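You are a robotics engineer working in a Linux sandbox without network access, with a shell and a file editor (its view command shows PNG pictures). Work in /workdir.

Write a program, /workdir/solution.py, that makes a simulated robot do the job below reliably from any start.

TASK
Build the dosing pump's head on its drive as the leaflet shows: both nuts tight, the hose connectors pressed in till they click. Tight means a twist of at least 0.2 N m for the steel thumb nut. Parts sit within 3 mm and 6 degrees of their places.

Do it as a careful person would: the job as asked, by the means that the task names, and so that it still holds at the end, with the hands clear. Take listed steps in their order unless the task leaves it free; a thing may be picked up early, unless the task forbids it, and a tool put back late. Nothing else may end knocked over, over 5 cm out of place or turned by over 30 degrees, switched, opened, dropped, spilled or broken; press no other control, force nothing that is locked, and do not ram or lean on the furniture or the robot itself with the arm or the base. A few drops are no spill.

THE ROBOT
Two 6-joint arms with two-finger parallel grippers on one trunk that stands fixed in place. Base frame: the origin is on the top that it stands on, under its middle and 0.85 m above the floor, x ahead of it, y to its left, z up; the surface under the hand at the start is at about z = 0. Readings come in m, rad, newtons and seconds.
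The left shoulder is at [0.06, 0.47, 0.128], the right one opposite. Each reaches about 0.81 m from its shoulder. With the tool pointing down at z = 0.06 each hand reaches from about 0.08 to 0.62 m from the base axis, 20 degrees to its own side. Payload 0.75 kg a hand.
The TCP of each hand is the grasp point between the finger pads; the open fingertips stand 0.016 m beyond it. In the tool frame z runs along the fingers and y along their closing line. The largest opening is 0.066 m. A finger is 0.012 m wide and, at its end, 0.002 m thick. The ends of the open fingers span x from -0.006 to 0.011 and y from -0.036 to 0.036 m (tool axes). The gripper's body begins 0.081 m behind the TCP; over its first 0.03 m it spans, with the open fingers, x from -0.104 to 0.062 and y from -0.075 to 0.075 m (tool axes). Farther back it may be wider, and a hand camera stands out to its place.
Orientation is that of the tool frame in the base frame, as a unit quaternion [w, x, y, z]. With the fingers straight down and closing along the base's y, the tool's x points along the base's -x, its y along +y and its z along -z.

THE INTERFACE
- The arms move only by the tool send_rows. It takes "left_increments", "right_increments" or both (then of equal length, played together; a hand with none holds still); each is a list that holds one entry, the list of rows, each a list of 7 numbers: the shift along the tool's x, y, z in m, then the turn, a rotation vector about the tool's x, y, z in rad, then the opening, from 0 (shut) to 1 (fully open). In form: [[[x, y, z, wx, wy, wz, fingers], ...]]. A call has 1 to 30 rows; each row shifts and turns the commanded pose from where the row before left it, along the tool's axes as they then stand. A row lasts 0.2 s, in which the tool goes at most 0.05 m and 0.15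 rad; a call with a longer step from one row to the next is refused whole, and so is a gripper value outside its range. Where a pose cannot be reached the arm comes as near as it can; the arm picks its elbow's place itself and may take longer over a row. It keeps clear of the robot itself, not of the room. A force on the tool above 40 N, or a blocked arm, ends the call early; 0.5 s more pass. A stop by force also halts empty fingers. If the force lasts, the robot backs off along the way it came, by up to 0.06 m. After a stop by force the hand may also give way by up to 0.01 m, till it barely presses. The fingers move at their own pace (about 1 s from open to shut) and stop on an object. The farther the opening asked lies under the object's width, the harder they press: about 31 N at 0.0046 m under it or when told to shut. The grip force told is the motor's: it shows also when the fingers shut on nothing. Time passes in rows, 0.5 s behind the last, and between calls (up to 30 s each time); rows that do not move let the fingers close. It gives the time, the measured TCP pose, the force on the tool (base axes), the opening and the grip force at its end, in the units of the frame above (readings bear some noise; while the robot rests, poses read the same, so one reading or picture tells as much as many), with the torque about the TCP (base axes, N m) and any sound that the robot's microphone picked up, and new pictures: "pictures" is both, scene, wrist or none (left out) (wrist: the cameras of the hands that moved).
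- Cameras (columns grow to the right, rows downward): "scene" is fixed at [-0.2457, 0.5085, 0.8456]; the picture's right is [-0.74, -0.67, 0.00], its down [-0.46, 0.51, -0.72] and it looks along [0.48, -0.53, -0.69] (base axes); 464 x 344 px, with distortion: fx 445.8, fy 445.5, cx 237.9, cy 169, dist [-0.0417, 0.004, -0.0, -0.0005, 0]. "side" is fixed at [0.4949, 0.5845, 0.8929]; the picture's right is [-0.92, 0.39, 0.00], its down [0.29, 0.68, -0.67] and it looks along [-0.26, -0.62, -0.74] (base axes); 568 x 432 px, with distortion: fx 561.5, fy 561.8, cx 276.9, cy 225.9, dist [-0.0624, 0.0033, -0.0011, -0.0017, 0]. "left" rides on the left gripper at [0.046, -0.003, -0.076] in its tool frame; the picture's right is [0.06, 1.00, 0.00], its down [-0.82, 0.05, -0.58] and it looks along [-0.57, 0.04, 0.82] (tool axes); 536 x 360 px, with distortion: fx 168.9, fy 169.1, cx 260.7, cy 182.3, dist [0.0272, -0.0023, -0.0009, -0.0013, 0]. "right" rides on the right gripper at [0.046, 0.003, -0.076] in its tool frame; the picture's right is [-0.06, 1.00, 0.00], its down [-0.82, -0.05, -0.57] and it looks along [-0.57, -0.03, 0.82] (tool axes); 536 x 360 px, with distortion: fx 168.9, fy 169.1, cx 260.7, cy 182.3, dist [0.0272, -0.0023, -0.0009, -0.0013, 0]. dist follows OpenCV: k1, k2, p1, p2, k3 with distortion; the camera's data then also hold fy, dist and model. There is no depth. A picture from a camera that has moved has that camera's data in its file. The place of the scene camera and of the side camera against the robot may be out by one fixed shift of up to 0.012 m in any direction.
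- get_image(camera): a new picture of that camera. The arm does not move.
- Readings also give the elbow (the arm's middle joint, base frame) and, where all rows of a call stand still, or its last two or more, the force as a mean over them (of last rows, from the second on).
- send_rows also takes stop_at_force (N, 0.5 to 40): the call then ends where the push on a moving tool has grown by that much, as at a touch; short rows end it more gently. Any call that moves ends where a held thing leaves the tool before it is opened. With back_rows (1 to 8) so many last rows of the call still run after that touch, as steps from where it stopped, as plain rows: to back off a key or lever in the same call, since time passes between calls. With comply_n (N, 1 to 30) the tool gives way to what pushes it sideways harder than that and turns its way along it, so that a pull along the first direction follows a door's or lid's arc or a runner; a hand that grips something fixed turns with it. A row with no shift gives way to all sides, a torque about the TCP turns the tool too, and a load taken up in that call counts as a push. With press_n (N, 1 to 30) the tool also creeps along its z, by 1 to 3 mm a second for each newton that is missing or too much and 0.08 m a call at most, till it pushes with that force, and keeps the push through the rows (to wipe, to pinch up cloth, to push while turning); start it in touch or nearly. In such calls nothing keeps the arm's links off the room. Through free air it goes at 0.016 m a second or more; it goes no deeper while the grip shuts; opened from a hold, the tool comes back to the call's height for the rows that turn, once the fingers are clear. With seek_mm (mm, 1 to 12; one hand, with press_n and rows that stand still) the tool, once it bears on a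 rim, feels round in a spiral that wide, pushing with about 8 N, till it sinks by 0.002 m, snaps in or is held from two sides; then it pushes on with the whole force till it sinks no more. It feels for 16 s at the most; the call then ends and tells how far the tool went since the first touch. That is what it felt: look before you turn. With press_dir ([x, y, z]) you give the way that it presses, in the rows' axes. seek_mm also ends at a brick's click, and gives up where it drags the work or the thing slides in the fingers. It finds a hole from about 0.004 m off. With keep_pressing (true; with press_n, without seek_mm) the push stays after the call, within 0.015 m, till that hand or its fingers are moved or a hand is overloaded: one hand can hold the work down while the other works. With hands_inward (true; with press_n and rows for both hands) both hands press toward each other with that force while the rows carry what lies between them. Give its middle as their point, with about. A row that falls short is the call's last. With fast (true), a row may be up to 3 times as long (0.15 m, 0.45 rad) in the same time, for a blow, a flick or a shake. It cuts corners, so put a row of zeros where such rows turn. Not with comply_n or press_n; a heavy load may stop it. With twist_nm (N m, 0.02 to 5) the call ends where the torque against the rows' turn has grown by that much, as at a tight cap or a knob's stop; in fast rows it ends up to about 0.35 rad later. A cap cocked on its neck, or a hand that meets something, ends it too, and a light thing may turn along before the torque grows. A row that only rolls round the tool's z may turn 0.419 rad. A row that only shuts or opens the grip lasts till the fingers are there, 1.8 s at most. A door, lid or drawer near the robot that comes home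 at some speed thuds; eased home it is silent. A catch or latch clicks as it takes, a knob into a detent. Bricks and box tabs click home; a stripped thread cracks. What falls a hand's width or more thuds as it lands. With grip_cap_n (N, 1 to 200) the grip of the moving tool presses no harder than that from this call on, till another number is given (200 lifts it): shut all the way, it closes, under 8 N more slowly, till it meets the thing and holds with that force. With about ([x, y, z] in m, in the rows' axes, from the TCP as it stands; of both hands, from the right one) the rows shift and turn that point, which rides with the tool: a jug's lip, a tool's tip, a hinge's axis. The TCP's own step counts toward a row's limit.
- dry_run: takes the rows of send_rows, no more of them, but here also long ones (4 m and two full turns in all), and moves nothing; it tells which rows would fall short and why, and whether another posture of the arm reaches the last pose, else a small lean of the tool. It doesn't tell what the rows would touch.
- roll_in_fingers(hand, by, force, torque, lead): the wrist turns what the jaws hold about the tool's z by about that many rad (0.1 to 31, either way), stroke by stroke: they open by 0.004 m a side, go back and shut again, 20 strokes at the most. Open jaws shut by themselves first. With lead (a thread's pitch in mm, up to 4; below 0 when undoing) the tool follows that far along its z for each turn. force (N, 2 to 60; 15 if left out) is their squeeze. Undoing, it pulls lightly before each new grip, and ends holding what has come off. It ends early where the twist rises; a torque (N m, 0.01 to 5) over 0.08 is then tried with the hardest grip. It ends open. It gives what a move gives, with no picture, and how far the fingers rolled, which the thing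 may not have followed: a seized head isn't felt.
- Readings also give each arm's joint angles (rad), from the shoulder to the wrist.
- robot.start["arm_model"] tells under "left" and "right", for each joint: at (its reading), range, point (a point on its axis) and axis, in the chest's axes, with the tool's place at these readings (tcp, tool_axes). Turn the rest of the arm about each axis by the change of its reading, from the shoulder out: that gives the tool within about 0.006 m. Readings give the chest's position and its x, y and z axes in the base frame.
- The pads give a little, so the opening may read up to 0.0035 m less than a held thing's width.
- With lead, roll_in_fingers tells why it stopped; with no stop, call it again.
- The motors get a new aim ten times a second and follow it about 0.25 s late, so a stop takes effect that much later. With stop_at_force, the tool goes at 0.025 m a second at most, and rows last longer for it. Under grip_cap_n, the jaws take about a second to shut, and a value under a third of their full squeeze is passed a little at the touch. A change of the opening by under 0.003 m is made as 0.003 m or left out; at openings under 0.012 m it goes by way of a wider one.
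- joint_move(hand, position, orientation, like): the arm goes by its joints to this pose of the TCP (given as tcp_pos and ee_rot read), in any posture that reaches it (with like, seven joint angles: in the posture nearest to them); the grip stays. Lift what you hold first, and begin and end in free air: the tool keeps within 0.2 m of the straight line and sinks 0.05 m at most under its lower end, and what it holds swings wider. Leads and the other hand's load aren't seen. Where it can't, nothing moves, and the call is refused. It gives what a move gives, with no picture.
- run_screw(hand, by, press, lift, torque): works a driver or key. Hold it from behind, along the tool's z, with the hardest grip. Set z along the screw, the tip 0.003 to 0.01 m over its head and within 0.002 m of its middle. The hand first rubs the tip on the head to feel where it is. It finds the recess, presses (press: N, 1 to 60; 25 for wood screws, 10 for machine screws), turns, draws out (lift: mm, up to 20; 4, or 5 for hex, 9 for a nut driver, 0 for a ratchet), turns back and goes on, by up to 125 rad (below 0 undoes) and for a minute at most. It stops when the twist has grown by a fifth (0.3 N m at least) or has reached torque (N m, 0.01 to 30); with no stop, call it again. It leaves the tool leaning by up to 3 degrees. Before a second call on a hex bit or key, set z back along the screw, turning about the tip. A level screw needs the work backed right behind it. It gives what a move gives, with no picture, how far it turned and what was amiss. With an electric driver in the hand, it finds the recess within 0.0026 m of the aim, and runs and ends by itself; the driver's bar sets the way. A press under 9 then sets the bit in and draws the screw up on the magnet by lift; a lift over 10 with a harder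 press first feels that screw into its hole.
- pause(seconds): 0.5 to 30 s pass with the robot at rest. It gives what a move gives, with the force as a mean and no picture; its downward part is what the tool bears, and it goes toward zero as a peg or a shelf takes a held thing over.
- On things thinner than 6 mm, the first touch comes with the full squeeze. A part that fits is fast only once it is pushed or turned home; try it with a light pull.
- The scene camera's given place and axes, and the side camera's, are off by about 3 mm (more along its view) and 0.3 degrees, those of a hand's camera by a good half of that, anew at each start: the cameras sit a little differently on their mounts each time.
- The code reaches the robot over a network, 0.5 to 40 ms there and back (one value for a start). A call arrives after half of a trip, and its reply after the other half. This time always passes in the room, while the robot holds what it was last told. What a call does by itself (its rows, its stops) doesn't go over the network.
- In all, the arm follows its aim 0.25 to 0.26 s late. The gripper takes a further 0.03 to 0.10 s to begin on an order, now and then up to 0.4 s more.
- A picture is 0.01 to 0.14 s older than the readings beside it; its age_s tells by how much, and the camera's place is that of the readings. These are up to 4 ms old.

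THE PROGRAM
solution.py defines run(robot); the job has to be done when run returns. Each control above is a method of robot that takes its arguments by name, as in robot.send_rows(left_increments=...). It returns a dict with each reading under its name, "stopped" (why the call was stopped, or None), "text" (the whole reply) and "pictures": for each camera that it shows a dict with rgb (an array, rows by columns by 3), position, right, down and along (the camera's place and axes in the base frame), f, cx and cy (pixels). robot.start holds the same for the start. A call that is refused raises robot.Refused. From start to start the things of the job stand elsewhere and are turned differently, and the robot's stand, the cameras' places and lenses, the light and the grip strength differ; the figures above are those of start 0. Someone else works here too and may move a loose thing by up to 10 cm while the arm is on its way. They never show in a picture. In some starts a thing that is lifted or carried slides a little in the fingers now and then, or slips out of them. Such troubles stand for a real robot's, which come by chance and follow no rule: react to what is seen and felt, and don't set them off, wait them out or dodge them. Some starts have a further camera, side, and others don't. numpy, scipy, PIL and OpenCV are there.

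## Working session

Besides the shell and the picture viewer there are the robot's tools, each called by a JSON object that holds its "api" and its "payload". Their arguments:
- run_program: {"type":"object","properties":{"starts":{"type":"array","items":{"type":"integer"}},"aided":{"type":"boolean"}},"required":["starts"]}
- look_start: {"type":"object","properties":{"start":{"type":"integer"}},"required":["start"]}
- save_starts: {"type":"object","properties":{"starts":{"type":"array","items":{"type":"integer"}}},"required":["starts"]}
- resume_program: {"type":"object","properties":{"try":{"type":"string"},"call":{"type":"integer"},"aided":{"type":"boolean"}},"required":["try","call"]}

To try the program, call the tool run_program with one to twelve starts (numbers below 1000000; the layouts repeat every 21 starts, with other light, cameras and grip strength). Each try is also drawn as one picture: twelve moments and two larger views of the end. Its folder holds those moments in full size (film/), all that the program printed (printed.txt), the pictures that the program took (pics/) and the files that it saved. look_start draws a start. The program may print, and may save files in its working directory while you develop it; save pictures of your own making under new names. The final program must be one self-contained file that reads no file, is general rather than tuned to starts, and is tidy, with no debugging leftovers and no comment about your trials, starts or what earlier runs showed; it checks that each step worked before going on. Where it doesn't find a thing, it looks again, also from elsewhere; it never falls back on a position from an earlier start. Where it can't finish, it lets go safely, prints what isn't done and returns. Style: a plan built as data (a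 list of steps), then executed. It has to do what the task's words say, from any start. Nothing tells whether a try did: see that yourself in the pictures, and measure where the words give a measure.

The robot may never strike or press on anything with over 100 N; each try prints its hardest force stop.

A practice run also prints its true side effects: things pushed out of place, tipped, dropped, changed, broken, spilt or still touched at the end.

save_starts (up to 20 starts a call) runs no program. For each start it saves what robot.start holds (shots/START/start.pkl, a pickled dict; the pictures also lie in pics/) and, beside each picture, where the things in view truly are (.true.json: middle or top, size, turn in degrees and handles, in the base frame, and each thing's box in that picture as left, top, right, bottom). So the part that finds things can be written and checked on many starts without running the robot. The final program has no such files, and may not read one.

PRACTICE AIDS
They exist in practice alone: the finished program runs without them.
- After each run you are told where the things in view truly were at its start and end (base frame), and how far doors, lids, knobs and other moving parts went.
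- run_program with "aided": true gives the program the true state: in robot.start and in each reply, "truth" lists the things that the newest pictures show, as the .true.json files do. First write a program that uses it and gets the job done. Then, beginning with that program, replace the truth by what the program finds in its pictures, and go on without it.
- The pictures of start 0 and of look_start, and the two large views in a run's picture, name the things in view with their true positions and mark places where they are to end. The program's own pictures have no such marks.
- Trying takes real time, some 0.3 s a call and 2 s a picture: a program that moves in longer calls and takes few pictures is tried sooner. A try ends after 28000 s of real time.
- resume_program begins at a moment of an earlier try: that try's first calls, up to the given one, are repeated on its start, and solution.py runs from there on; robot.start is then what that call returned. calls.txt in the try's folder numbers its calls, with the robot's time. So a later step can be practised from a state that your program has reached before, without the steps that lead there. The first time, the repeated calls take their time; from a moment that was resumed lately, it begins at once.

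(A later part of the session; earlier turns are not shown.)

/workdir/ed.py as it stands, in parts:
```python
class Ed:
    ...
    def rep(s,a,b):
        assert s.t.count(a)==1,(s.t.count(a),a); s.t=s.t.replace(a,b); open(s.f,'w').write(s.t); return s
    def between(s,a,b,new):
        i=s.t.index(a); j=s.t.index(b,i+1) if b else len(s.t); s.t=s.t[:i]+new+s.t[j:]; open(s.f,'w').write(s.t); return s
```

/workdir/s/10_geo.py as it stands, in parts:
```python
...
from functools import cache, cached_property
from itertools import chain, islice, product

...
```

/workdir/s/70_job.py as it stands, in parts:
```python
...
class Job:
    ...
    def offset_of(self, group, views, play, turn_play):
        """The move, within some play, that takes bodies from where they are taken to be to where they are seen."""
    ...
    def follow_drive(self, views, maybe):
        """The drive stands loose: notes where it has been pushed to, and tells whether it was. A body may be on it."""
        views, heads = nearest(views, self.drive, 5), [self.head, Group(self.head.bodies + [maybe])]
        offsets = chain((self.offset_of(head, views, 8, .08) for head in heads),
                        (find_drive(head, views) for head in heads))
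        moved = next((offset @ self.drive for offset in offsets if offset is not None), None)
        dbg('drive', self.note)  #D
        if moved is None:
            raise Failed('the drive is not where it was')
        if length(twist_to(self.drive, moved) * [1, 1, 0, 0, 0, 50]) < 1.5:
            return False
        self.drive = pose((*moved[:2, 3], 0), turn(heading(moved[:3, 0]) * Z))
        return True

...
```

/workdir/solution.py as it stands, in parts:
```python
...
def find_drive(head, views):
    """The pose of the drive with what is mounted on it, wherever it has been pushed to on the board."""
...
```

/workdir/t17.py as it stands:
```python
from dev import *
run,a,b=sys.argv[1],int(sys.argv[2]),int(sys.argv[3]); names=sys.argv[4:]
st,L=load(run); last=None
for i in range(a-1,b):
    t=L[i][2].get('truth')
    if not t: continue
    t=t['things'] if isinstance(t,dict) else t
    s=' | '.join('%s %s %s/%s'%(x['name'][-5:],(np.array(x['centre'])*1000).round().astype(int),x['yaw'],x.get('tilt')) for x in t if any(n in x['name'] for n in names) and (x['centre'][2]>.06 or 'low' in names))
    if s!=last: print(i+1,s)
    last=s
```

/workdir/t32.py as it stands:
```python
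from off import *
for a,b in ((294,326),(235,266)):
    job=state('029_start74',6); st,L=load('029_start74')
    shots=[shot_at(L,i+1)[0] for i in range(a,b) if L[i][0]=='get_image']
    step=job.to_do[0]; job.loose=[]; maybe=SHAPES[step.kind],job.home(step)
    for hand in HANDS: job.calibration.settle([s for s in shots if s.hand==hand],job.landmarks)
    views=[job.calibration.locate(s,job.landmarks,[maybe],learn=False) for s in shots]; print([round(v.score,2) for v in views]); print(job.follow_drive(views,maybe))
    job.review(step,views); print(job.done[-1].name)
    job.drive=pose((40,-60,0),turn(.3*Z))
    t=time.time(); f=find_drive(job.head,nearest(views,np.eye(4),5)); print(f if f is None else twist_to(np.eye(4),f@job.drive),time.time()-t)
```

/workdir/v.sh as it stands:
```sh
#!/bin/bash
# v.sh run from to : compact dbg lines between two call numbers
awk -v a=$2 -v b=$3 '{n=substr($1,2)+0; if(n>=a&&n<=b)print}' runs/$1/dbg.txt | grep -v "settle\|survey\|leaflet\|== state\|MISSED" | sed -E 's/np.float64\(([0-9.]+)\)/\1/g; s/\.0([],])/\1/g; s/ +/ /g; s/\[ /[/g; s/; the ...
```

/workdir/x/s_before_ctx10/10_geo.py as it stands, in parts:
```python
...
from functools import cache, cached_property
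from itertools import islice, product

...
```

```bash
cd /workdir; python3 - <<'E'
from ed import Ed
Ed('10_geo.py').rep("import chain, islice","import islice")
Ed('70_job.py').between("        offsets = chain(","        moved = next(","""        searches = lambda head: self.offset_of(head, views, 8, .08), lambda head: find_drive(head, views)
        offsets = (search(head) for search in searches for head in heads)
""")
E
python3 t32.py | grep -v settle | cut -c1-80; python3 build.py dev SETBACKS=4; python3 -m pyflakes solution.py 2>&1 | head
```

```text
[0.77, 0.82, 0.89, 0.83, 0.85, 0.92, 0.86, 0.95, 0.83, 1.0, 1.0, 0.98, 0.94, 0.9
drive holder 0.74/556 [-0.7  0.1 -0. ] 0.0
False
on seat cassette 0.82/331@70.2 0.82/332@70.3 0.57/330@72.3 0.18/313@78.8 0.09/30
cassette on the studs
[-0.7   0.11  0.01 -0.    0.    0.  ] 12.16871190071106
[0.83, 0.77, 0.84, 0.76, 0.84, 0.86, 0.84, 0.92, 0.69, 0.76, 0.84, 0.97, 0.91, 0
drive holder 0.92/306 [ 0.2 -0.1  0.1] 0.0
False
on seat cassette 0.13/465@72.1 0.14/460@74.9 0.14/452@76.6 0.13/456@81.9 0.13/45
disc on the pins
[ 0.16 -0.15  0.18 -0.   -0.   -0.  ] 5.978584289550781
2223 lines
python3.13: No module named pyflakes
```

{"api": "run_program", "payload": {"starts": [50,72,54,74,57,59,61,65,67,68,79,81], "aided": true}}

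```text
start 50: the program ran to its end; ended at 749 s after 1383 calls; force stops 0; side effects: none; picture: runs/031_start50/film.png
truly, at the start (base frame, m): pump drive middle [0.314, -0.085, 0.067], turned -88.0 degrees; pump rotor middle [0.49, -0.287, 0.017], turned 92.0 degrees; pump roller middle [0.407, -0.101, 0.017], turned 10.0 degrees; pump roller middle [0.323, -0.233, 0.017], turned 3.0 degrees; pump roller middle [0.46, -0.209, 0.009], turned 50.0 degrees; pump roller middle [0.465, -0.146, 0.009], turned 117.0 degrees; rotor disc middle [0.371, -0.343, 0.013], turned 6.0 degrees; tube cassette middle [0.33, 0.167, 0.038], turned 105.0 degrees; pump cover middle [0.215, 0.112, 0.021], turned -88.0 degrees; steel thumb nut middle [0.175, -0.332, 0.012], turned -45.0 degrees; hose connector middle [0.182, -0.184, 0.015], turned -172.0 degrees; steel thumb nut middle [0.196, -0.018, 0.016], turned 48.0 degrees; hose connector middle [0.188, -0.115, 0.015], turned 130.0 degrees; water bottle cap middle [0.52, 0.49, 0.164], turned -85.0 degrees; small beaker middle [0.39, 0.495, 0.034], turned -120.0 degrees; lab beaker middle [0.38, 0.39, 0.048], turned -70.0 degrees
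truly, at the end (base frame, m): pump drive middle [0.314, -0.086, 0.067], turned -88.0 degrees; pump rotor middle [0.319, -0.085, 0.088], turned 92.0 degrees; pump roller middle [0.32, -0.106, 0.089], turned -72.0 degrees; pump roller middle [0.298, -0.086, 0.089], turned -20.0 degrees; pump roller middle [0.318, -0.065, 0.089], turned 52.0 degrees; pump roller middle [0.339, -0.085, 0.089], turned 164.0 degrees; rotor disc middle [0.319, -0.085, 0.102], turned 2.0 degrees; tube cassette middle [0.31, -0.086, 0.1], turned -88.0 degrees; pump cover middle [0.319, -0.085, 0.122], turned -88.0 degrees; steel thumb nut middle [0.317, -0.037, 0.123], turned -134.0 degrees; hose connector middle [0.268, -0.133, 0.117], turned -47.0 degrees; steel thumb nut middle [0.32, -0.135, 0.123], turned 14.0 degrees; hose connector middle [0.265, -0.042, 0.117], turned 41.0 degrees; tube stopper middle [0.222, 0.481, 0.107], turned -90.0 degrees; tube stopper middle [0.222, 0.507, 0.107], turned -90.0 degrees; water bottle cap middle [0.52, 0.49, 0.164], turned -85.0 degrees
sim 750 real 1930 in calls 1715 pictures 235 cpu 105

start 72: the program ran to its end; ended at 860 s after 1798 calls; force stops 0; side effects: none; picture: runs/031_start72/film.png
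truly, at the start (base frame, m): pump drive middle [0.325, -0.09, 0.067], turned -90.0 degrees; pump rotor middle [0.486, -0.367, 0.017], turned -171.0 degrees; pump roller middle [0.387, -0.196, 0.017], turned 125.0 degrees; pump roller middle [0.487, -0.306, 0.009], turned 89.0 degrees; pump roller middle [0.302, -0.227, 0.017], turned 35.0 degrees; pump roller middle [0.466, -0.138, 0.009], turned -16.0 degrees; rotor disc middle [0.389, -0.251, 0.013], turned -1.0 degrees; tube cassette middle [0.396, 0.116, 0.038], turned -85.0 degrees; pump cover middle [0.251, 0.057, 0.021], turned 17.0 degrees; steel thumb nut middle [0.162, -0.129, 0.008], turned 24.0 degrees; hose connector middle [0.234, -0.032, 0.015], turned 82.0 degrees; steel thumb nut middle [0.223, -0.078, 0.016], turned -3.0 degrees; hose connector middle [0.188, -0.212, 0.015], turned 159.0 degrees; water bottle cap middle [0.52, 0.49, 0.164], turned -85.0 degrees; small beaker middle [0.39, 0.495, 0.034], turned -120.0 degrees; lab beaker middle [0.38, 0.39, 0.048], turned -70.0 degrees
truly, at the end (base frame, m): pump drive middle [0.325, -0.09, 0.067], turned -90.0 degrees; pump rotor middle [0.33, -0.09, 0.088], turned -176.0 degrees; pump roller middle [0.332, -0.111, 0.089], turned 118.0 degrees; pump roller middle [0.328, -0.07, 0.089], turned 74.0 degrees; pump roller middle [0.35, -0.089, 0.089], turned -105.0 degrees; rotor disc middle [0.33, -0.09, 0.102], turned 3.0 degrees; tube cassette middle [0.322, -0.09, 0.1], turned -90.0 degrees; pump cover middle [0.33, -0.091, 0.122], turned 90.0 degrees; steel thumb nut middle [0.33, -0.041, 0.123], turned 6.0 degrees; hose connector middle [0.279, -0.044, 0.117], turned 39.0 degrees; steel thumb nut middle [0.33, -0.139, 0.123], turned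 9.0 degrees; hose connector middle [0.278, -0.136, 0.117], turned 124.0 degrees; tube stopper middle [0.221, 0.457, 0.107], turned -93.0 degrees; water bottle cap middle [0.52, 0.49, 0.164], turned -85.0 degrees; glass test tube middle [0.247, 0.428, 0.055], turned -90.0 degrees; lab beaker middle [0.38, 0.39, 0.048], turned -70.0 degrees
sim 860 real 2235 in calls 2015 pictures 284 cpu 117

start 54: the program ran to its end; ended at 891 s after 2076 calls; force stops 1, the hardest at 41 N; side effects: none; picture: runs/031_start54/film.png
truly, at the start (base frame, m): pump drive middle [0.31, -0.058, 0.067], turned -92.0 degrees; pump rotor middle [0.38, -0.199, 0.025], turned -169.0 degrees; pump roller middle [0.458, -0.117, 0.009], turned -28.0 degrees; pump roller middle [0.467, -0.359, 0.009], turned 155.0 degrees; pump roller middle [0.459, -0.18, 0.009], turned 10.0 degrees; pump roller middle [0.303, -0.319, 0.017], turned -71.0 degrees; rotor disc middle [0.383, -0.31, 0.013], turned 101.0 degrees; tube cassette middle [0.389, 0.12, 0.038], turned -115.0 degrees; pump cover middle [0.187, 0.157, 0.021], turned -154.0 degrees; steel thumb nut middle [0.178, 0.031, 0.016], turned 124.0 degrees; hose connector middle [0.181, -0.38, 0.008], turned -129.0 degrees; steel thumb nut middle [0.319, -0.431, 0.008], turned 126.0 degrees; hose connector middle [0.208, -0.234, 0.015], turned -36.0 degrees; water bottle cap middle [0.52, 0.49, 0.164], turned -85.0 degrees; small beaker middle [0.39, 0.495, 0.034], turned -120.0 degrees; lab beaker middle [0.38, 0.39, 0.048], turned -70.0 degrees
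truly, at the end (base frame, m): pump drive middle [0.311, -0.059, 0.067], turned -93.0 degrees; pump rotor middle [0.315, -0.059, 0.088], turned 177.0 degrees; pump roller middle [0.316, -0.039, 0.089], turned -22.0 degrees; pump roller middle [0.314, -0.08, 0.089], turned 166.0 degrees; pump roller middle [0.295, -0.058, 0.089], turned -53.0 degrees; pump roller middle [0.335, -0.06, 0.089], turned -109.0 degrees; rotor disc middle [0.315, -0.06, 0.102], turned 87.0 degrees; tube cassette middle [0.308, -0.059, 0.1], turned -93.0 degrees; pump cover middle [0.316, -0.059, 0.122], turned -93.0 degrees; steel thumb nut middle [0.318, -0.01, 0.123], turned 92.0 degrees; hose connector middle [0.266, -0.011, 0.117], turned 23.0 degrees; steel thumb nut middle [0.313, -0.108, 0.123], turned 75.0 degrees; hose connector middle [0.262, -0.103, 0.117], turned -53.0 degrees; tube stopper middle [0.22, 0.457, 0.107], turned -95.0 degrees; tube stopper middle [0.222, 0.482, 0.107], turned -90.0 degrees; water bottle cap middle [0.52, 0.49, 0.164], turned -85.0 degrees
646 setback: the right arm was stopped (stopped in row 3 (right hand): the force on the tool passed its limit at 41 N (the readings are from after the stop); the commanded pose is now the measured one)
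sim 890 real 2310 in calls 2055 pictures 251 cpu 162

start 74: the program ran to its end; ended at 818 s after 1660 calls; force stops 1, the hardest at 40 N; side effects: none; picture: runs/031_start74/film.png
truly, at the start (base frame, m): pump drive middle [0.317, -0.078, 0.067], turned -91.0 degrees; pump rotor middle [0.342, -0.289, 0.025], turned -86.0 degrees; pump roller middle [0.343, -0.366, 0.017], turned -26.0 degrees; pump roller middle [0.417, 0.023, 0.017], turned 121.0 degrees; pump roller middle [0.419, -0.27, 0.017], turned 9.0 degrees; pump roller middle [0.367, -0.187, 0.017], turned 150.0 degrees; rotor disc middle [0.426, -0.352, 0.011], turned -34.0 degrees; tube cassette middle [0.353, 0.121, 0.038], turned -91.0 degrees; pump cover middle [0.192, 0.121, 0.021], turned 168.0 degrees; steel thumb nut middle [0.191, 0.041, 0.016], turned 95.0 degrees; hose connector middle [0.254, -0.44, 0.007], turned 51.0 degrees; steel thumb nut middle [0.211, -0.383, 0.016], turned 13.0 degrees; hose connector middle [0.187, -0.302, 0.015], turned -140.0 degrees; water bottle cap middle [0.52, 0.49, 0.164], turned -85.0 degrees; small beaker middle [0.39, 0.495, 0.034], turned -120.0 degrees; lab beaker middle [0.38, 0.39, 0.048], turned -70.0 degrees
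truly, at the end (base frame, m): pump drive middle [0.316, -0.08, 0.067], turned -92.0 degrees; pump rotor middle [0.321, -0.08, 0.088], turned -88.0 degrees; pump roller middle [0.32, -0.06, 0.089], turned 10.0 degrees; pump roller middle [0.322, -0.1, 0.089], turned 162.0 degrees; pump roller middle [0.341, -0.08, 0.089], turned -8.0 degrees; pump roller middle [0.301, -0.081, 0.089], turned 73.0 degrees; rotor disc middle [0.321, -0.08, 0.102], turned 2.0 degrees; tube cassette middle [0.313, -0.08, 0.1], turned -92.0 degrees; pump cover middle [0.321, -0.081, 0.122], turned 88.0 degrees; steel thumb nut middle [0.323, -0.031, 0.123], turned 94.0 degrees; hose connector middle [0.268, -0.125, 0.117], turned -61.0 degrees; steel thumb nut middle [0.32, -0.129, 0.123], turned -19.0 degrees; hose connector middle [0.271, -0.033, 0.117], turned 3.0 degrees; tube stopper middle [0.221, 0.457, 0.107], turned -93.0 degrees; tube stopper middle [0.222, 0.481, 0.107], turned -90.0 degrees; tube stopper middle [0.222, 0.507, 0.107], turned -90.0 degrees
195 setback: the right arm was stopped (stopped in row 7 (right hand): the force on the tool passed its limit at 40 N (the readings are from after the stop); the commanded pose is now the measured one)
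sim 818 real 2088 in calls 1865 pictures 245 cpu 135

start 57: the program ran to its end; ended at 726 s after 1351 calls; force stops 0; side effects: none; picture: runs/031_start57/film.png
truly, at the start (base frame, m): pump drive middle [0.325, -0.09, 0.067], turned -90.0 degrees; pump rotor middle [0.38, -0.235, 0.025], turned -90.0 degrees; pump roller middle [0.481, -0.287, 0.009], turned 167.0 degrees; pump roller middle [0.455, -0.076, 0.009], turned -31.0 degrees; pump roller middle [0.36, -0.369, 0.017], turned -132.0 degrees; pump roller middle [0.307, -0.359, 0.017], turned -90.0 degrees; rotor disc middle [0.391, -0.311, 0.013], turned 170.0 degrees; tube cassette middle [0.303, 0.212, 0.038], turned -110.0 degrees; pump cover middle [0.176, 0.024, 0.02], turned -113.0 degrees; steel thumb nut middle [0.168, -0.135, 0.008], turned 102.0 degrees; hose connector middle [0.412, -0.417, 0.007], turned 178.0 degrees; steel thumb nut middle [0.271, -0.433, 0.008], turned -79.0 degrees; hose connector middle [0.203, -0.274, 0.015], turned -99.0 degrees; water bottle cap middle [0.52, 0.49, 0.164], turned -85.0 degrees; small beaker middle [0.39, 0.495, 0.034], turned -120.0 degrees; lab beaker middle [0.38, 0.39, 0.048], turned -70.0 degrees
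truly, at the end (base frame, m): pump drive middle [0.324, -0.092, 0.067], turned -91.0 degrees; pump rotor middle [0.33, -0.092, 0.088], turned -93.0 degrees; pump roller middle [0.309, -0.091, 0.089], turned 163.0 degrees; pump roller middle [0.329, -0.113, 0.089], turned -120.0 degrees; pump roller middle [0.331, -0.072, 0.089], turned -118.0 degrees; pump roller middle [0.35, -0.094, 0.089], turned -88.0 degrees; rotor disc middle [0.329, -0.093, 0.102], turned 177.0 degrees; tube cassette middle [0.321, -0.093, 0.099], turned -91.0 degrees; pump cover middle [0.329, -0.093, 0.122], turned -91.0 degrees; steel thumb nut middle [0.33, -0.044, 0.123], turned 65.0 degrees; hose connector middle [0.278, -0.046, 0.117], turned 143.0 degrees; steel thumb nut middle [0.328, -0.142, 0.123], turned -117.0 degrees; hose connector middle [0.276, -0.138, 0.117], turned 139.0 degrees; tube stopper middle [0.221, 0.457, 0.107], turned -93.0 degrees; tube stopper middle [0.222, 0.481, 0.107], turned -90.0 degrees; tube stopper middle [0.224, 0.508, 0.107], turned -89.0 degrees
sim 726 real 1907 in calls 1704 pictures 226 cpu 93

start 59: the program ran to its end; ended at 734 s after 1769 calls; force stops 0; side effects: none; picture: runs/031_start59/film.png
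truly, at the start (base frame, m): pump drive middle [0.315, -0.076, 0.067], turned -90.0 degrees; pump rotor middle [0.489, -0.36, 0.017], turned 14.0 degrees; pump roller middle [0.414, -0.241, 0.017], turned -95.0 degrees; pump roller middle [0.452, 0.046, 0.009], turned -163.0 degrees; pump roller middle [0.304, -0.212, 0.017], turned -17.0 degrees; pump roller middle [0.375, -0.186, 0.017], turned 20.0 degrees; rotor disc middle [0.336, -0.358, 0.013], turned -138.0 degrees; tube cassette middle [0.387, 0.161, 0.038], turned -76.0 degrees; pump cover middle [0.159, -0.044, 0.019], turned 63.0 degrees; steel thumb nut middle [0.198, -0.31, 0.016], turned 156.0 degrees; hose connector middle [0.255, -0.235, 0.015], turned -41.0 degrees; steel thumb nut middle [0.239, -0.384, 0.016], turned 93.0 degrees; hose connector middle [0.215, -0.154, 0.015], turned -176.0 degrees; water bottle cap middle [0.52, 0.49, 0.164], turned -85.0 degrees; small beaker middle [0.39, 0.495, 0.034], turned -120.0 degrees; lab beaker middle [0.38, 0.39, 0.048], turned -70.0 degrees
truly, at the end (base frame, m): pump drive middle [0.315, -0.077, 0.067], turned -90.0 degrees; pump rotor middle [0.32, -0.077, 0.088], turned 0.0 degrees; pump roller middle [0.3, -0.077, 0.089], turned -112.0 degrees; pump roller middle [0.321, -0.098, 0.089], turned -158.0 degrees; pump roller middle [0.341, -0.077, 0.089], turned -68.0 degrees; rotor disc middle [0.32, -0.077, 0.102], turned -90.0 degrees; tube cassette middle [0.312, -0.077, 0.1], turned -90.0 degrees; pump cover middle [0.32, -0.077, 0.122], turned 90.0 degrees; steel thumb nut middle [0.32, -0.126, 0.123], turned 139.0 degrees; hose connector middle [0.268, -0.123, 0.117], turned 25.0 degrees; steel thumb nut middle [0.32, -0.028, 0.123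], turned 43.0 degrees; hose connector middle [0.269, -0.031, 0.117], turned 6.0 degrees; tube stopper middle [0.221, 0.457, 0.107], turned -94.0 degrees; tube stopper middle [0.222, 0.482, 0.107], turned -90.0 degrees; tube stopper middle [0.222, 0.508, 0.107], turned -89.0 degrees; glass test tube middle [0.247, 0.428, 0.055], turned -90.0 degrees
sim 734 real 1989 in calls 1770 pictures 231 cpu 111

start 61: the program ran to its end; ended at 992 s after 1286 calls; force stops 1, the hardest at 40 N; side effects: none; picture: runs/031_start61/film.png
truly, at the start (base frame, m): pump drive middle [0.314, -0.094, 0.067], turned -90.0 degrees; pump rotor middle [0.368, -0.24, 0.025], turned -90.0 degrees; pump roller middle [0.475, -0.267, 0.009], turned -134.0 degrees; pump roller middle [0.47, -0.368, 0.009], turned -159.0 degrees; pump roller middle [0.471, -0.109, 0.009], turned -173.0 degrees; pump roller middle [0.307, -0.226, 0.017], turned -92.0 degrees; rotor disc middle [0.346, -0.32, 0.013], turned 7.0 degrees; tube cassette middle [0.356, 0.083, 0.038], turned -60.0 degrees; pump cover middle [0.168, 0.145, 0.02], turned -94.0 degrees; steel thumb nut middle [0.223, 0.044, 0.016], turned 177.0 degrees; hose connector middle [0.185, -0.154, 0.015], turned -168.0 degrees; steel thumb nut middle [0.271, -0.472, 0.008], turned -172.0 degrees; hose connector middle [0.267, -0.348, 0.015], turned -114.0 degrees; water bottle cap middle [0.52, 0.49, 0.164], turned -85.0 degrees; small beaker middle [0.39, 0.495, 0.034], turned -120.0 degrees; lab beaker middle [0.38, 0.39, 0.048], turned -70.0 degrees
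truly, at the end (base frame, m): pump drive middle [0.326, -0.099, 0.067], turned -91.0 degrees; pump rotor middle [0.331, -0.099, 0.088], turned -91.0 degrees; pump roller middle [0.311, -0.099, 0.089], turned -136.0 degrees; pump roller middle [0.352, -0.1, 0.089], turned -169.0 degrees; pump roller middle [0.33, -0.12, 0.089], turned 167.0 degrees; pump roller middle [0.332, -0.079, 0.089], turned -112.0 degrees; rotor disc middle [0.331, -0.099, 0.102], turned -1.0 degrees; tube cassette middle [0.323, -0.099, 0.099], turned -91.0 degrees; pump cover middle [0.33, -0.1, 0.122], turned 89.0 degrees; steel thumb nut middle [0.33, -0.148, 0.123], turned 124.0 degrees; hose connector middle [0.184, -0.155, 0.015], turned -168.0 degrees; steel thumb nut middle [0.332, -0.05, 0.123], turned 153.0 degrees; hose connector middle [0.266, -0.346, 0.015], turned -112.0 degrees; tube stopper middle [0.22, 0.458, 0.107], turned -97.0 degrees; glass test tube middle [0.247, 0.428, 0.055], turned -90.0 degrees; glass test tube middle [0.247, 0.481, 0.055], turned -90.0 degrees
264 setback: the nut does not sit in its place
490 setback: the right arm was stopped (stopped in row 6 (right hand): the arm was blocked (hand on something outside); the commanded pose is now the measured one)
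529 setback: the drive is not where it was
852 setback: the right arm was stopped (out of reach)
974 setback: the right arm was stopped (stopped in row 5 (right hand): the force on the tool passed its limit at 40 N (the readings are from after the stop); the commanded pose is now the measured one)
987 given up: the right arm was stopped (stopped in row 5 (right hand): the force on the tool passed its limit at 40 N (the readings are from after the stop); the commanded pose is now the measured one)
987 not done: connector 1 pressed in
987 not done: connector 2 pressed in
sim 992 real 2427 in calls 1989 pictures 283 cpu 322

start 65: the program ran to its end; ended at 769 s after 1421 calls; force stops 0; side effects: none; picture: runs/031_start65/film.png
truly, at the start (base frame, m): pump drive middle [0.325, -0.09, 0.067], turned -90.0 degrees; pump rotor middle [0.38, -0.235, 0.025], turned -90.0 degrees; pump roller middle [0.434, -0.163, 0.017], turned -44.0 degrees; pump roller middle [0.466, -0.208, 0.009], turned -37.0 degrees; pump roller middle [0.357, -0.355, 0.017], turned -176.0 degrees; pump roller middle [0.455, -0.126, 0.009], turned 95.0 degrees; rotor disc middle [0.436, -0.344, 0.012], turned 13.0 degrees; tube cassette middle [0.336, 0.206, 0.038], turned 179.0 degrees; pump cover middle [0.193, 0.035, 0.021], turned -84.0 degrees; steel thumb nut middle [0.166, -0.309, 0.008], turned -170.0 degrees; hose connector middle [0.275, -0.382, 0.015], turned -95.0 degrees; steel thumb nut middle [0.269, -0.194, 0.016], turned -180.0 degrees; hose connector middle [0.22, -0.165, 0.015], turned -124.0 degrees; water bottle cap middle [0.52, 0.49, 0.164], turned -85.0 degrees; small beaker middle [0.39, 0.495, 0.034], turned -120.0 degrees; lab beaker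 middle [0.38, 0.39, 0.048], turned -70.0 degrees
truly, at the end (base frame, m): pump drive middle [0.325, -0.092, 0.067], turned -91.0 degrees; pump rotor middle [0.33, -0.092, 0.088], turned -92.0 degrees; pump roller middle [0.309, -0.092, 0.089], turned -24.0 degrees; pump roller middle [0.331, -0.072, 0.089], turned -104.0 degrees; pump roller middle [0.35, -0.094, 0.089], turned -173.0 degrees; pump roller middle [0.329, -0.113, 0.089], turned 23.0 degrees; rotor disc middle [0.33, -0.092, 0.102], turned 88.0 degrees; tube cassette middle [0.322, -0.092, 0.1], turned -90.0 degrees; pump cover middle [0.33, -0.092, 0.122], turned -91.0 degrees; steel thumb nut middle [0.329, -0.141, 0.123], turned 142.0 degrees; hose connector middle [0.277, -0.138, 0.117], turned 129.0 degrees; steel thumb nut middle [0.33, -0.043, 0.123], turned 115.0 degrees; hose connector middle [0.278, -0.046, 0.117], turned 111.0 degrees; tube stopper middle [0.22, 0.459, 0.107], turned -97.0 degrees; tube stopper middle [0.222, 0.483, 0.107], turned -90.0 degrees; tube stopper middle [0.222, 0.51, 0.107], turned -90.0 degrees
sim 769 real 1994 in calls 1812 pictures 243 cpu 95

start 67: the program ran to its end; ended at 734 s after 1249 calls; force stops 0; side effects: none; picture: runs/031_start67/film.png
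truly, at the start (base frame, m): pump drive middle [0.325, -0.09, 0.067], turned -90.0 degrees; pump rotor middle [0.408, -0.218, 0.025], turned 14.0 degrees; pump roller middle [0.352, -0.312, 0.017], turned -118.0 degrees; pump roller middle [0.465, -0.059, 0.009], turned 25.0 degrees; pump roller middle [0.32, -0.199, 0.017], turned -160.0 degrees; pump roller middle [0.317, -0.379, 0.017], turned -136.0 degrees; rotor disc middle [0.412, -0.318, 0.013], turned 85.0 degrees; tube cassette middle [0.393, 0.135, 0.038], turned -62.0 degrees; pump cover middle [0.187, 0.14, 0.021], turned 60.0 degrees; steel thumb nut middle [0.165, -0.189, 0.008], turned 145.0 degrees; hose connector middle [0.274, -0.366, 0.015], turned -4.0 degrees; steel thumb nut middle [0.177, -0.031, 0.011], turned 126.0 degrees; hose connector middle [0.271, -0.322, 0.015], turned 25.0 degrees; water bottle cap middle [0.52, 0.49, 0.164], turned -85.0 degrees; small beaker middle [0.39, 0.495, 0.034], turned -120.0 degrees; lab beaker middle [0.38, 0.39, 0.048], turned -70.0 degrees
truly, at the end (base frame, m): pump drive middle [0.324, -0.092, 0.067], turned -91.0 degrees; pump rotor middle [0.329, -0.092, 0.088], turned 4.0 degrees; pump roller middle [0.309, -0.093, 0.089], turned -128.0 degrees; pump roller middle [0.331, -0.112, 0.089], turned 71.0 degrees; pump roller middle [0.328, -0.072, 0.089], turned -135.0 degrees; rotor disc middle [0.329, -0.092, 0.102], turned 93.0 degrees; tube cassette middle [0.321, -0.092, 0.1], turned -90.0 degrees; pump cover middle [0.329, -0.092, 0.122], turned 90.0 degrees; steel thumb nut middle [0.329, -0.141, 0.123], turned 128.0 degrees; hose connector middle [0.277, -0.046, 0.117], turned 39.0 degrees; steel thumb nut middle [0.33, -0.043, 0.123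], turned -17.0 degrees; hose connector middle [0.277, -0.138, 0.117], turned 119.0 degrees; tube stopper middle [0.222, 0.481, 0.107], turned -90.0 degrees; tube stopper middle [0.223, 0.508, 0.107], turned -90.0 degrees; water bottle cap middle [0.52, 0.49, 0.164], turned -85.0 degrees; glass test tube middle [0.247, 0.428, 0.055], turned -90.0 degrees
sim 734 real 1984 in calls 1768 pictures 242 cpu 98

start 68: the program ran to its end; ended at 974 s after 2279 calls; force stops 0; side effects: none; picture: runs/031_start68/film.png
truly, at the start (base frame, m): pump drive middle [0.311, -0.076, 0.067], turned -91.0 degrees; pump rotor middle [0.364, -0.221, 0.025], turned -91.0 degrees; pump roller middle [0.41, -0.009, 0.017], turned -144.0 degrees; pump roller middle [0.418, -0.155, 0.017], turned -103.0 degrees; pump roller middle [0.455, -0.282, 0.009], turned -49.0 degrees; pump roller middle [0.429, -0.207, 0.007], turned 75.0 degrees; rotor disc middle [0.319, -0.304, 0.013], turned -163.0 degrees; tube cassette middle [0.376, 0.127, 0.038], turned -108.0 degrees; pump cover middle [0.187, 0.161, 0.021], turned 104.0 degrees; steel thumb nut middle [0.181, -0.19, 0.016], turned -85.0 degrees; hose connector middle [0.1, -0.267, 0.007], turned 162.0 degrees; steel thumb nut middle [0.336, -0.466, 0.008], turned -35.0 degrees; hose connector middle [0.131, -0.27, 0.007], turned -49.0 degrees; water bottle cap middle [0.52, 0.49, 0.164], turned -85.0 degrees; small beaker middle [0.39, 0.495, 0.034], turned -120.0 degrees; lab beaker middle [0.38, 0.39, 0.048], turned -70.0 degrees
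truly, at the end (base frame, m): pump drive middle [0.312, -0.08, 0.067], turned -94.0 degrees; pump rotor middle [0.317, -0.08, 0.088], turned -93.0 degrees; pump roller middle [0.297, -0.079, 0.089], turned -160.0 degrees; pump roller middle [0.337, -0.081, 0.089], turned -88.0 degrees; pump roller middle [0.318, -0.059, 0.089], turned -27.0 degrees; pump roller middle [0.316, -0.1, 0.089], turned 155.0 degrees; rotor disc middle [0.317, -0.08, 0.102], turned 177.0 degrees; tube cassette middle [0.309, -0.079, 0.099], turned -94.0 degrees; pump cover middle [0.317, -0.08, 0.122], turned 86.0 degrees; steel thumb nut middle [0.32, -0.031, 0.123], turned -136.0 degrees; hose connector middle [0.269, -0.03, 0.117], turned 120.0 degrees; steel thumb nut middle [0.314, -0.129, 0.123], turned -95.0 degrees; hose connector middle [0.262, -0.122, 0.117], turned -2.0 degrees; tube stopper middle [0.22, 0.457, 0.107], turned -95.0 degrees; tube stopper middle [0.222, 0.481, 0.107], turned -90.0 degrees; tube stopper middle [0.224, 0.508, 0.107], turned -89.0 degrees
471 setback: the nut does not sit in its place
sim 974 real 2549 in calls 2239 pictures 299 cpu 204

start 79: the program ran to its end; ended at 858 s after 2149 calls; force stops 0; side effects: none; picture: runs/031_start79/film.png
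truly, at the start (base frame, m): pump drive middle [0.331, -0.085, 0.067], turned -91.0 degrees; pump rotor middle [0.417, -0.236, 0.025], turned 145.0 degrees; pump roller middle [0.309, -0.188, 0.017], turned -151.0 degrees; pump roller middle [0.338, -0.32, 0.017], turned 142.0 degrees; pump roller middle [0.436, -0.072, 0.017], turned 95.0 degrees; pump roller middle [0.326, -0.359, 0.017], turned 84.0 degrees; rotor disc middle [0.425, -0.352, 0.013], turned 42.0 degrees; tube cassette middle [0.38, 0.194, 0.038], turned -73.0 degrees; pump cover middle [0.287, 0.045, 0.021], turned -2.0 degrees; steel thumb nut middle [0.165, -0.174, 0.008], turned -63.0 degrees; hose connector middle [0.163, -0.223, 0.007], turned 69.0 degrees; steel thumb nut middle [0.195, -0.358, 0.016], turned 132.0 degrees; hose connector middle [0.196, -0.121, 0.015], turned 126.0 degrees; water bottle cap middle [0.52, 0.49, 0.164], turned -85.0 degrees; small beaker middle [0.39, 0.495, 0.034], turned -120.0 degrees; lab beaker middle [0.38, 0.39, 0.048], turned -70.0 degrees
truly, at the end (base frame, m): pump drive middle [0.33, -0.087, 0.067], turned -92.0 degrees; pump rotor middle [0.335, -0.087, 0.088], turned 178.0 degrees; pump roller middle [0.355, -0.088, 0.089], turned -71.0 degrees; pump roller middle [0.315, -0.087, 0.089], turned 110.0 degrees; pump roller middle [0.335, -0.107, 0.089], turned 124.0 degrees; rotor disc middle [0.335, -0.087, 0.102], turned 88.0 degrees; tube cassette middle [0.328, -0.087, 0.099], turned -92.0 degrees; pump cover middle [0.335, -0.088, 0.122], turned -92.0 degrees; steel thumb nut middle [0.334, -0.136, 0.123], turned -100.0 degrees; hose connector middle [0.285, -0.04, 0.117], turned 37.0 degrees; steel thumb nut middle [0.337, -0.038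, 0.123], turned -110.0 degrees; hose connector middle [0.282, -0.132, 0.117], turned 36.0 degrees; lab beaker middle [0.38, 0.39, 0.048], turned -70.0 degrees; blank tube middle [0.222, 0.377, 0.055], turned -90.0 degrees; small beaker middle [0.39, 0.495, 0.034], turned -120.0 degrees; cream tube rack middle [0.235, 0.441, 0.031], turned -90.0 degrees
truly, parts that move: vortex mixer cup slides from 0 (shut) to 3 (open) mm: -0 at the start, -0 to -0 on the way, -0 at the end
sim 858 real 2227 in calls 2032 pictures 271 cpu 117

start 81: the program ran to its end; ended at 824 s after 1895 calls; force stops 0; side effects: none; picture: runs/031_start81/film.png
truly, at the start (base frame, m): pump drive middle [0.325, -0.09, 0.067], turned -90.0 degrees; pump rotor middle [0.38, -0.235, 0.025], turned -90.0 degrees; pump roller middle [0.419, -0.13, 0.017], turned 49.0 degrees; pump roller middle [0.47, -0.232, 0.009], turned -34.0 degrees; pump roller middle [0.321, -0.349, 0.017], turned 59.0 degrees; pump roller middle [0.459, -0.354, 0.009], turned 160.0 degrees; rotor disc middle [0.38, -0.33, 0.013], turned -90.0 degrees; tube cassette middle [0.384, 0.211, 0.038], turned -144.0 degrees; pump cover middle [0.223, 0.068, 0.021], turned -178.0 degrees; steel thumb nut middle [0.171, -0.17, 0.013], turned 90.0 degrees; hose connector middle [0.213, -0.252, 0.015], turned -152.0 degrees; steel thumb nut middle [0.225, -0.125, 0.016], turned -2.0 degrees; hose connector middle [0.254, -0.256, 0.015], turned 71.0 degrees; water bottle cap middle [0.52, 0.49, 0.164], turned -85.0 degrees; small beaker middle [0.39, 0.495, 0.034], turned -120.0 degrees; lab beaker middle [0.38, 0.39, 0.048], turned -70.0 degrees
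truly, at the end (base frame, m): pump drive middle [0.325, -0.091, 0.067], turned -90.0 degrees; pump rotor middle [0.33, -0.091, 0.088], turned -90.0 degrees; pump roller middle [0.309, -0.092, 0.089], turned -111.0 degrees; pump roller middle [0.33, -0.071, 0.089], turned -116.0 degrees; pump roller middle [0.35, -0.092, 0.089], turned 70.0 degrees; pump roller middle [0.33, -0.112, 0.089], turned -120.0 degrees; rotor disc middle [0.33, -0.091, 0.102], turned -90.0 degrees; tube cassette middle [0.321, -0.091, 0.1], turned -90.0 degrees; pump cover middle [0.33, -0.091, 0.122], turned 90.0 degrees; steel thumb nut middle [0.33, -0.042, 0.123], turned 72.0 degrees; hose connector middle [0.277, -0.137, 0.117], turned -51.0 degrees; steel thumb nut middle [0.329, -0.14, 0.123], turned 13.0 degrees; hose connector middle [0.277, -0.045, 0.117], turned 37.0 degrees; tube stopper middle [0.22, 0.459, 0.107], turned -97.0 degrees; water bottle cap middle [0.52, 0.49, 0.164], turned -85.0 degrees; glass test tube middle [0.247, 0.429, 0.055], turned -90.0 degrees
sim 824 real 2174 in calls 1944 pictures 267 cpu 122
```

```bash
cd /workdir; grep -n "\*\*\|== route\|drive\|found\|survey\|!!" runs/031_start61/dbg.txt | sed -E 's/np.float64\(([0-9.]+)\)/\1/g; s/ +/ /g; s/\[ /[/g' | awk -F: '$1>150' | cut -c1-210
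```

```text
151:[220 209] == route cover on the studs [-150.6 238.5 6.5] [('right', 5.1, [0.0, 0.0, 109.0], 30)] dry 24
166:[244 242] ** done: cover on the studs
168:[244 242] == route nut 1 on its stud [-97.2 138.2 16.2] [('right', 2.4, [0.0, -49.0, 129.0], 0)] dry 24
185:[268 264] ** setback: the nut does not sit in its place
188:[302 300] drive holder 0.79/692 [-0.2 -0.1 0. ] -0.2
189:[302 300] survey 0.9 1.0 0.79 0.91 0.95 0.86 0.87 0.85 0.85 0.75 0.82 0.8 0.95 0.83 0.84 []
194:[302 300] found 0.0 connector 0.96@[-134, -61, 15]/90 0.95@[-50, -254, 15]/90
195:[302 300] found 0.0 nut 0.64@[-45, -378, 8]/0
196:[302 300] found 70.0 nut 0.42@[-28, 20, 83]/90
197:[302 300] found 79.8 nut 0.43@[-70, 48, 88]/0
198:[302 300] found 105.6 nut 0.41@[2, -30, 118]/90
199:[302 300] found 109.0 nut
200:[302 300] found 115.0 nut
201:[302 300] found 20.0 nut
226:[373 425] !! stopped in row 22 (right hand): the torque grew by the amount asked; the commanded pose is now the measured one
252:[441 490] !! stops so far: 1 | stopped in row 6 (right hand): the arm was blocked (hand on something outside); the commanded pose is now the measured one
253:[441 490] ** setback: the right arm was stopped (stopped in row 6 (right hand): the arm was blocked (hand on something outside); the commanded pose is now the measured one)
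256:[476 529] drive holder 0.20/753 [3.2 -1.1 -0.1] -2.3
257:[476 529] ** setback: the drive is not where it was
260:[508 591] drive holder 0.79/684 [0. -0.1 0. ] -0.0
261:[508 591] survey 0.78 0.31 0.54 0.62 0.46 0.71 0.57 0.79 0.38 0.3 0.26 0.39 0.42 0.33 0.6 []
266:[508 591] found 0.0 connector 0.95@[-147, -58, 15]/90 0.91@[-65, -253, 15]/90
267:[508 591] found 0.0 nut 0.72@[-61, -378, 8]/0
271:[516 633] !! stops so far: 1 | stopped in row 2 (right hand): the torque grew by the amount asked; the commanded pose is now the measured one
285:[550 666] ** done: nut 1 tight
287:[555 666] == route nut 2 on its stud [-60.7 -378.3 8.2] [('right', 4.0, [0.0, 49.0, 129.0], 15)] dry 30
302:[585 688] ** done: nut 2 on its stud
324:[646 777] !! stops so far: 1 | stopped in row 26 (right hand): the torque grew by the amount asked; the commanded pose is now the measured one
342:[691 816] ** done: nut 2 tight
344:[890 816] == route connector 1 pressed in [-65.2 -253.5 15.3] [('right', 7.5, [-95.0, -235.0, 28.0], 45), ('right', 3.9, [-52.0, -46.0, 117.0], 0)] dry 237
367:[922 852] ** setback: the right arm was stopped (out of reach)
370:[962 898] drive holder 0.80/971 [-0. -0. -0.] 0.1
371:[962 898] survey 0.62 0.32 0.62 0.64 0.23 0.66 0.63 0.74 0.36 0.35 0.22 0.19 0.26 0.36 0.72 []
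376:[962 898] found 0.0 connector 0.96@[-146, -59, 15]/90 0.76@[-61, -249, 15]/90
378:[1234 898] == route connector 1 pressed in [-60.8 -249.5 14.8] [('right', 9.0, [-95.0, -235.0, 28.0], 45), ('right', 3.9, [-52.0, -46.0, 117.0], 0)] dry 512
408:[1278 974] !! stops so far: 2, the hardest at 40 N | stopped in row 5 (right hand): the force on the tool passed its limit at 40 N (the readings are from after the 
409:[1278 974] ** setback: the right arm was stopped (stopped in row 5 (right hand): the force on the tool passed its limit at 40 N (the readings are from after the stop); the commanded pose is now the measured
411:[1285 987] ** given up: the right arm was stopped (stopped in row 5 (right hand): the force on the tool passed its limit at 40 N (the readings are from after the stop); the commanded pose is now the measure
412:[1285 987] ** not done: connector 1 pressed in
413:[1285 987] ** not done: connector 2 pressed in
```

```bash
cd /workdir; ./v.sh 031_start61 258 268 200;  ./v.sh 031_start61 302 441 170 | grep -v "found\|on seat conn"; python3 t17.py 031_start61 258 520 drive nut | cut -c1-100 | awk 'NR%2==0 || NR<8' | tail -40
```

```text
[259 258] load 0.86 h0.88/147 fit 0.83/38 [0.1 0. -0.1] [0. -0. 0.] at [-1.8 -47.8 140.5] TRUE-est [-1.2 -0.2 -0.5] tilt 0/0
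[261 259] load 0.87 h0.88/148 fit 0.81/38 [0.1 0.1 -0. ] [-0.1 -0. -0. ] at [0.4 -49.4 138.3] TRUE-est [-0.4 -0.6 -0.3] tilt 0/0
[263 260] load 0.85 h0.87/141 fit 0.79/38 [0. -0. -0.] [0.2 0.1 0. ] at [0.7 -48.7 129.1] TRUE-est [-0.7 -1.3 -0.1] tilt 0/1
[263 260] tap (0, 0) sunk 4.88 off [0.7 0.3] [-0.1, -1.1, 5.9]
[265 261] load 0.85 h0.87/141 fit 0.75/38 [0.1 0. -0. ] [0. 0.1 0. ] at [0.3 -48.8 129.2] TRUE-est [-1.3 -1.2 -0.2] tilt 0/0
[268 264] on seat nut 0.74/55@127.5 0.85/55@129.1 0.83/55@130.1 0.86/55@131.6 [0.1 -49.3 131.6] 0.14
[268 264] ** setback: the nut does not sit in its place
[302 300] drive h0.79/692
[302 300] on seat nut 0.89/123@129.0 0.91/120@129.5 0.91/120@129.6 0.89/120@129.8 [-0.1 -49.1 129.5] 0.43
[304 336] centre 0.78 h0.76/176 [-0.1 0.2 -11. ]
[306 338] centre 0.77 h0.75/170 [0.4 1. 0.9]
[309 343] stroke 0 2.85 24.4 [-0.08, 0.24, 0.06] [0.3, 0.3, 0.3] False
[314 350] centre 0.59 h0.74/185 [-2.5 -5.3 -4.9]
[316 351] centre 0.54 h0.71/171 [-0.3 0.8 1. ]
[319 357] stroke 1 2.84 24.8 [-0.01, 0.31, 0.03] [-0.3, -2.3, 1.6] False
[324 364] centre 0.51 h0.39/184 [-0.9 -4.6 -0.8]
[326 364] centre 0.47 h0.34/168 [-0.9 1. 1.6]
[328 366] centre 0.5 h0.33/170 [0. 0.1 0.6]
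[331 372] stroke 2 2.85 24.4 [-0.22, 0.23, 0.1] [4.1, 3.5, 2.2] False
[335 377] centre 0.5 h0.35/179 [-0.4 -1.3 1.5]
[337 378] centre 0.49 h0.33/173 [1.3 -0.3 -0.2]
[339 379] centre 0.49 h0.34/176 [1.6 -1.4 -0.5]
[341 380] centre 0.49 h0.34/173 [-0.1 -0.1 0.4]
[344 386] stroke 3 2.85 24.1 [0.08, -0.01, 0.08] [1.2, -0.5, 0.5] False
[348 392] centre 0.48 h0.33/175 [0.8 -0.3 0.1]
[351 397] stroke 4 2.86 24.1 [0.36, -0.02, 0.02] [1.6, 0.3, -0.1] False
[355 403] centre 0.47 h0.35/177 [3.4 -0.3 1. ]
[357 404] centre 0.47 h0.34/176 [2. -0.7 -0.5]
[359 405] centre 0.5 h0.35/179 [-0.6 -2.3 -0.8]
[361 406] centre 0.47 h0.29/171 [0.2 1.7 0.6]
[366 413] stroke 5 2.85 24.4 [0.3, -0.08, 0.04] [1.5, -1.1, 0.5] False
[370 418] centre 0.49 h0.31/173 [0.9 -0.2 1. ]
[373 425] !! stopped in row 22 (right hand): the torque grew by the amount asked
[373 425] stroke 6 1.43 24.4 [0.14, -0.23, -0.13] [-2.6, -1.5, 0.1] True
[377 428] centre 0.55 h0.33/141 [-0.4 2. 0.8]
[379 429] centre 0.62 h0.37/135 [0.9 -0.9 -2.6]
[381 430] centre 0.58 h0.34/142 [-1.2 -0. -2.5]
[383 431] centre 0.62 h0.35/134 [1.6 0.6 1. ]
[390 439] wring 0.31 0.36 0.1 0.01
[390 439] stroke 7 1.76 24.4 [0.12, -0.03, 0.1] [-4.4, -4.2, 0.7] True
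[394 442] centre 0.47 h0.39/138 [1.6 -1.2 0.1]
[396 443] centre 0.48 h0.37/138 [-2.3 -1.7 -2.5]
[398 444] centre 0.48 h0.35/137 [-0.7 0.7 0.1]
[403 451] wring 0.09 0.21 0.31 0.04
[403 451] stroke 8 2.1 24.1 [0.09, -0.14, 0.31] [-0.7, -1.9, 1.1] True
[407 453] centre 0.45 h0.36/146 [0.7 -1. -0.7]
[411 458] wring 0.16 0.15 0.03
[411 458] stroke 9 2.34 22.8 [0.03, -0.06, 0.15] [0.5, 1, 0.7] True
[416 462] centre 0.47 h0.40/128 [-1.7 0.5 0.4]
[418 463] centre 0.43 h0.36/132 [1.1 -0.4 -0.4]
[423 470] wring 0.23 0.33 -0.06 -0.0
[423 470] stroke 10 2.7 22.4 [0.25, -0.21, -0.06] [-0.1, -0.3, -0.3] True
[427 473] centre 0.31 h0.34/128 [-0.8 -3.5 -0.5]
[429 474] centre 0.4 h0.39/129 [-0.4 0.7 -0.5]
[434 481] wring 0.17 0.11 0.01 -0.01
[434 481] stroke 11 2.76 21.8 [0.29, -0.21, 0.01] [1.3, 2.6, -0.4] False
[438 486] centre 0.47 h0.17/148 [-39.6 29.6 -3. ]
[440 488] centre 0.47 h0.14/143 [-38.8 30.4 -2.4]
[441 490] !! stops so far: 1 | stopped in row 6 (right hand): the arm was blocked (hand on something outside)
[441 490] ** setback: the right arm was stopped (stopped in row 6 (right hand): the arm was blocked (hand on something outside)
258 drive [314 -94  67] -90.0/0 | b nut [ 316 -142  140] 177.0/0
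260 drive [314 -94  67] -90.0/0 | b nut [ 319 -144  138] 177.0/0
262 drive [314 -94  67] -90.0/0 | b nut [ 319 -144  129] 177.0/0
264 drive [314 -94  67] -90.0/0 | b nut [ 318 -144  129] 176.0/0
307 drive [314 -94  67] -90.0/0 | b nut [ 319 -144  129] 178.0/0
309 drive [315 -96  67] -91.0/0 | b nut [ 318 -145  128] -149.0/0
317 drive [315 -96  67] -91.0/0 | b nut [ 318 -145  128] -148.0/0
319 drive [316 -97  67] -93.0/0 | b nut [ 318 -146  127] -113.0/0
331 drive [316 -97  67] -93.0/0 | b nut [ 318 -146  126] -73.0/0
344 drive [316 -97  67] -93.0/0 | b nut [ 318 -146  125] -37.0/0
351 drive [316 -97  67] -93.0/0 | b nut [ 318 -146  125] -4.0/0
366 drive [316 -97  67] -93.0/0 | b nut [ 318 -146  124] 29.0/0
388 drive [316 -97  67] -93.0/0 | b nut [ 318 -146  123] 134.0/0
390 drive [316 -97  67] -93.0/0 | b nut [ 318 -146  123] 131.0/0
421 drive [316 -98  67] -93.0/0 | b nut [ 318 -147  123] 130.0/0
433 drive [317 -99  67] -95.0/0 | b nut [ 318 -149  123] 127.0/0
435 drive [ 317 -100   67] -95.0/0 | b nut [ 317 -149  123] 127.0/0
439 drive [329 -94  67] -87.0/0 | b nut [ 336 -143  123] 136.0/0
516 drive [325 -96  67] -90.0/0 | b nut [ 331 -145  123] 128.0/0
```

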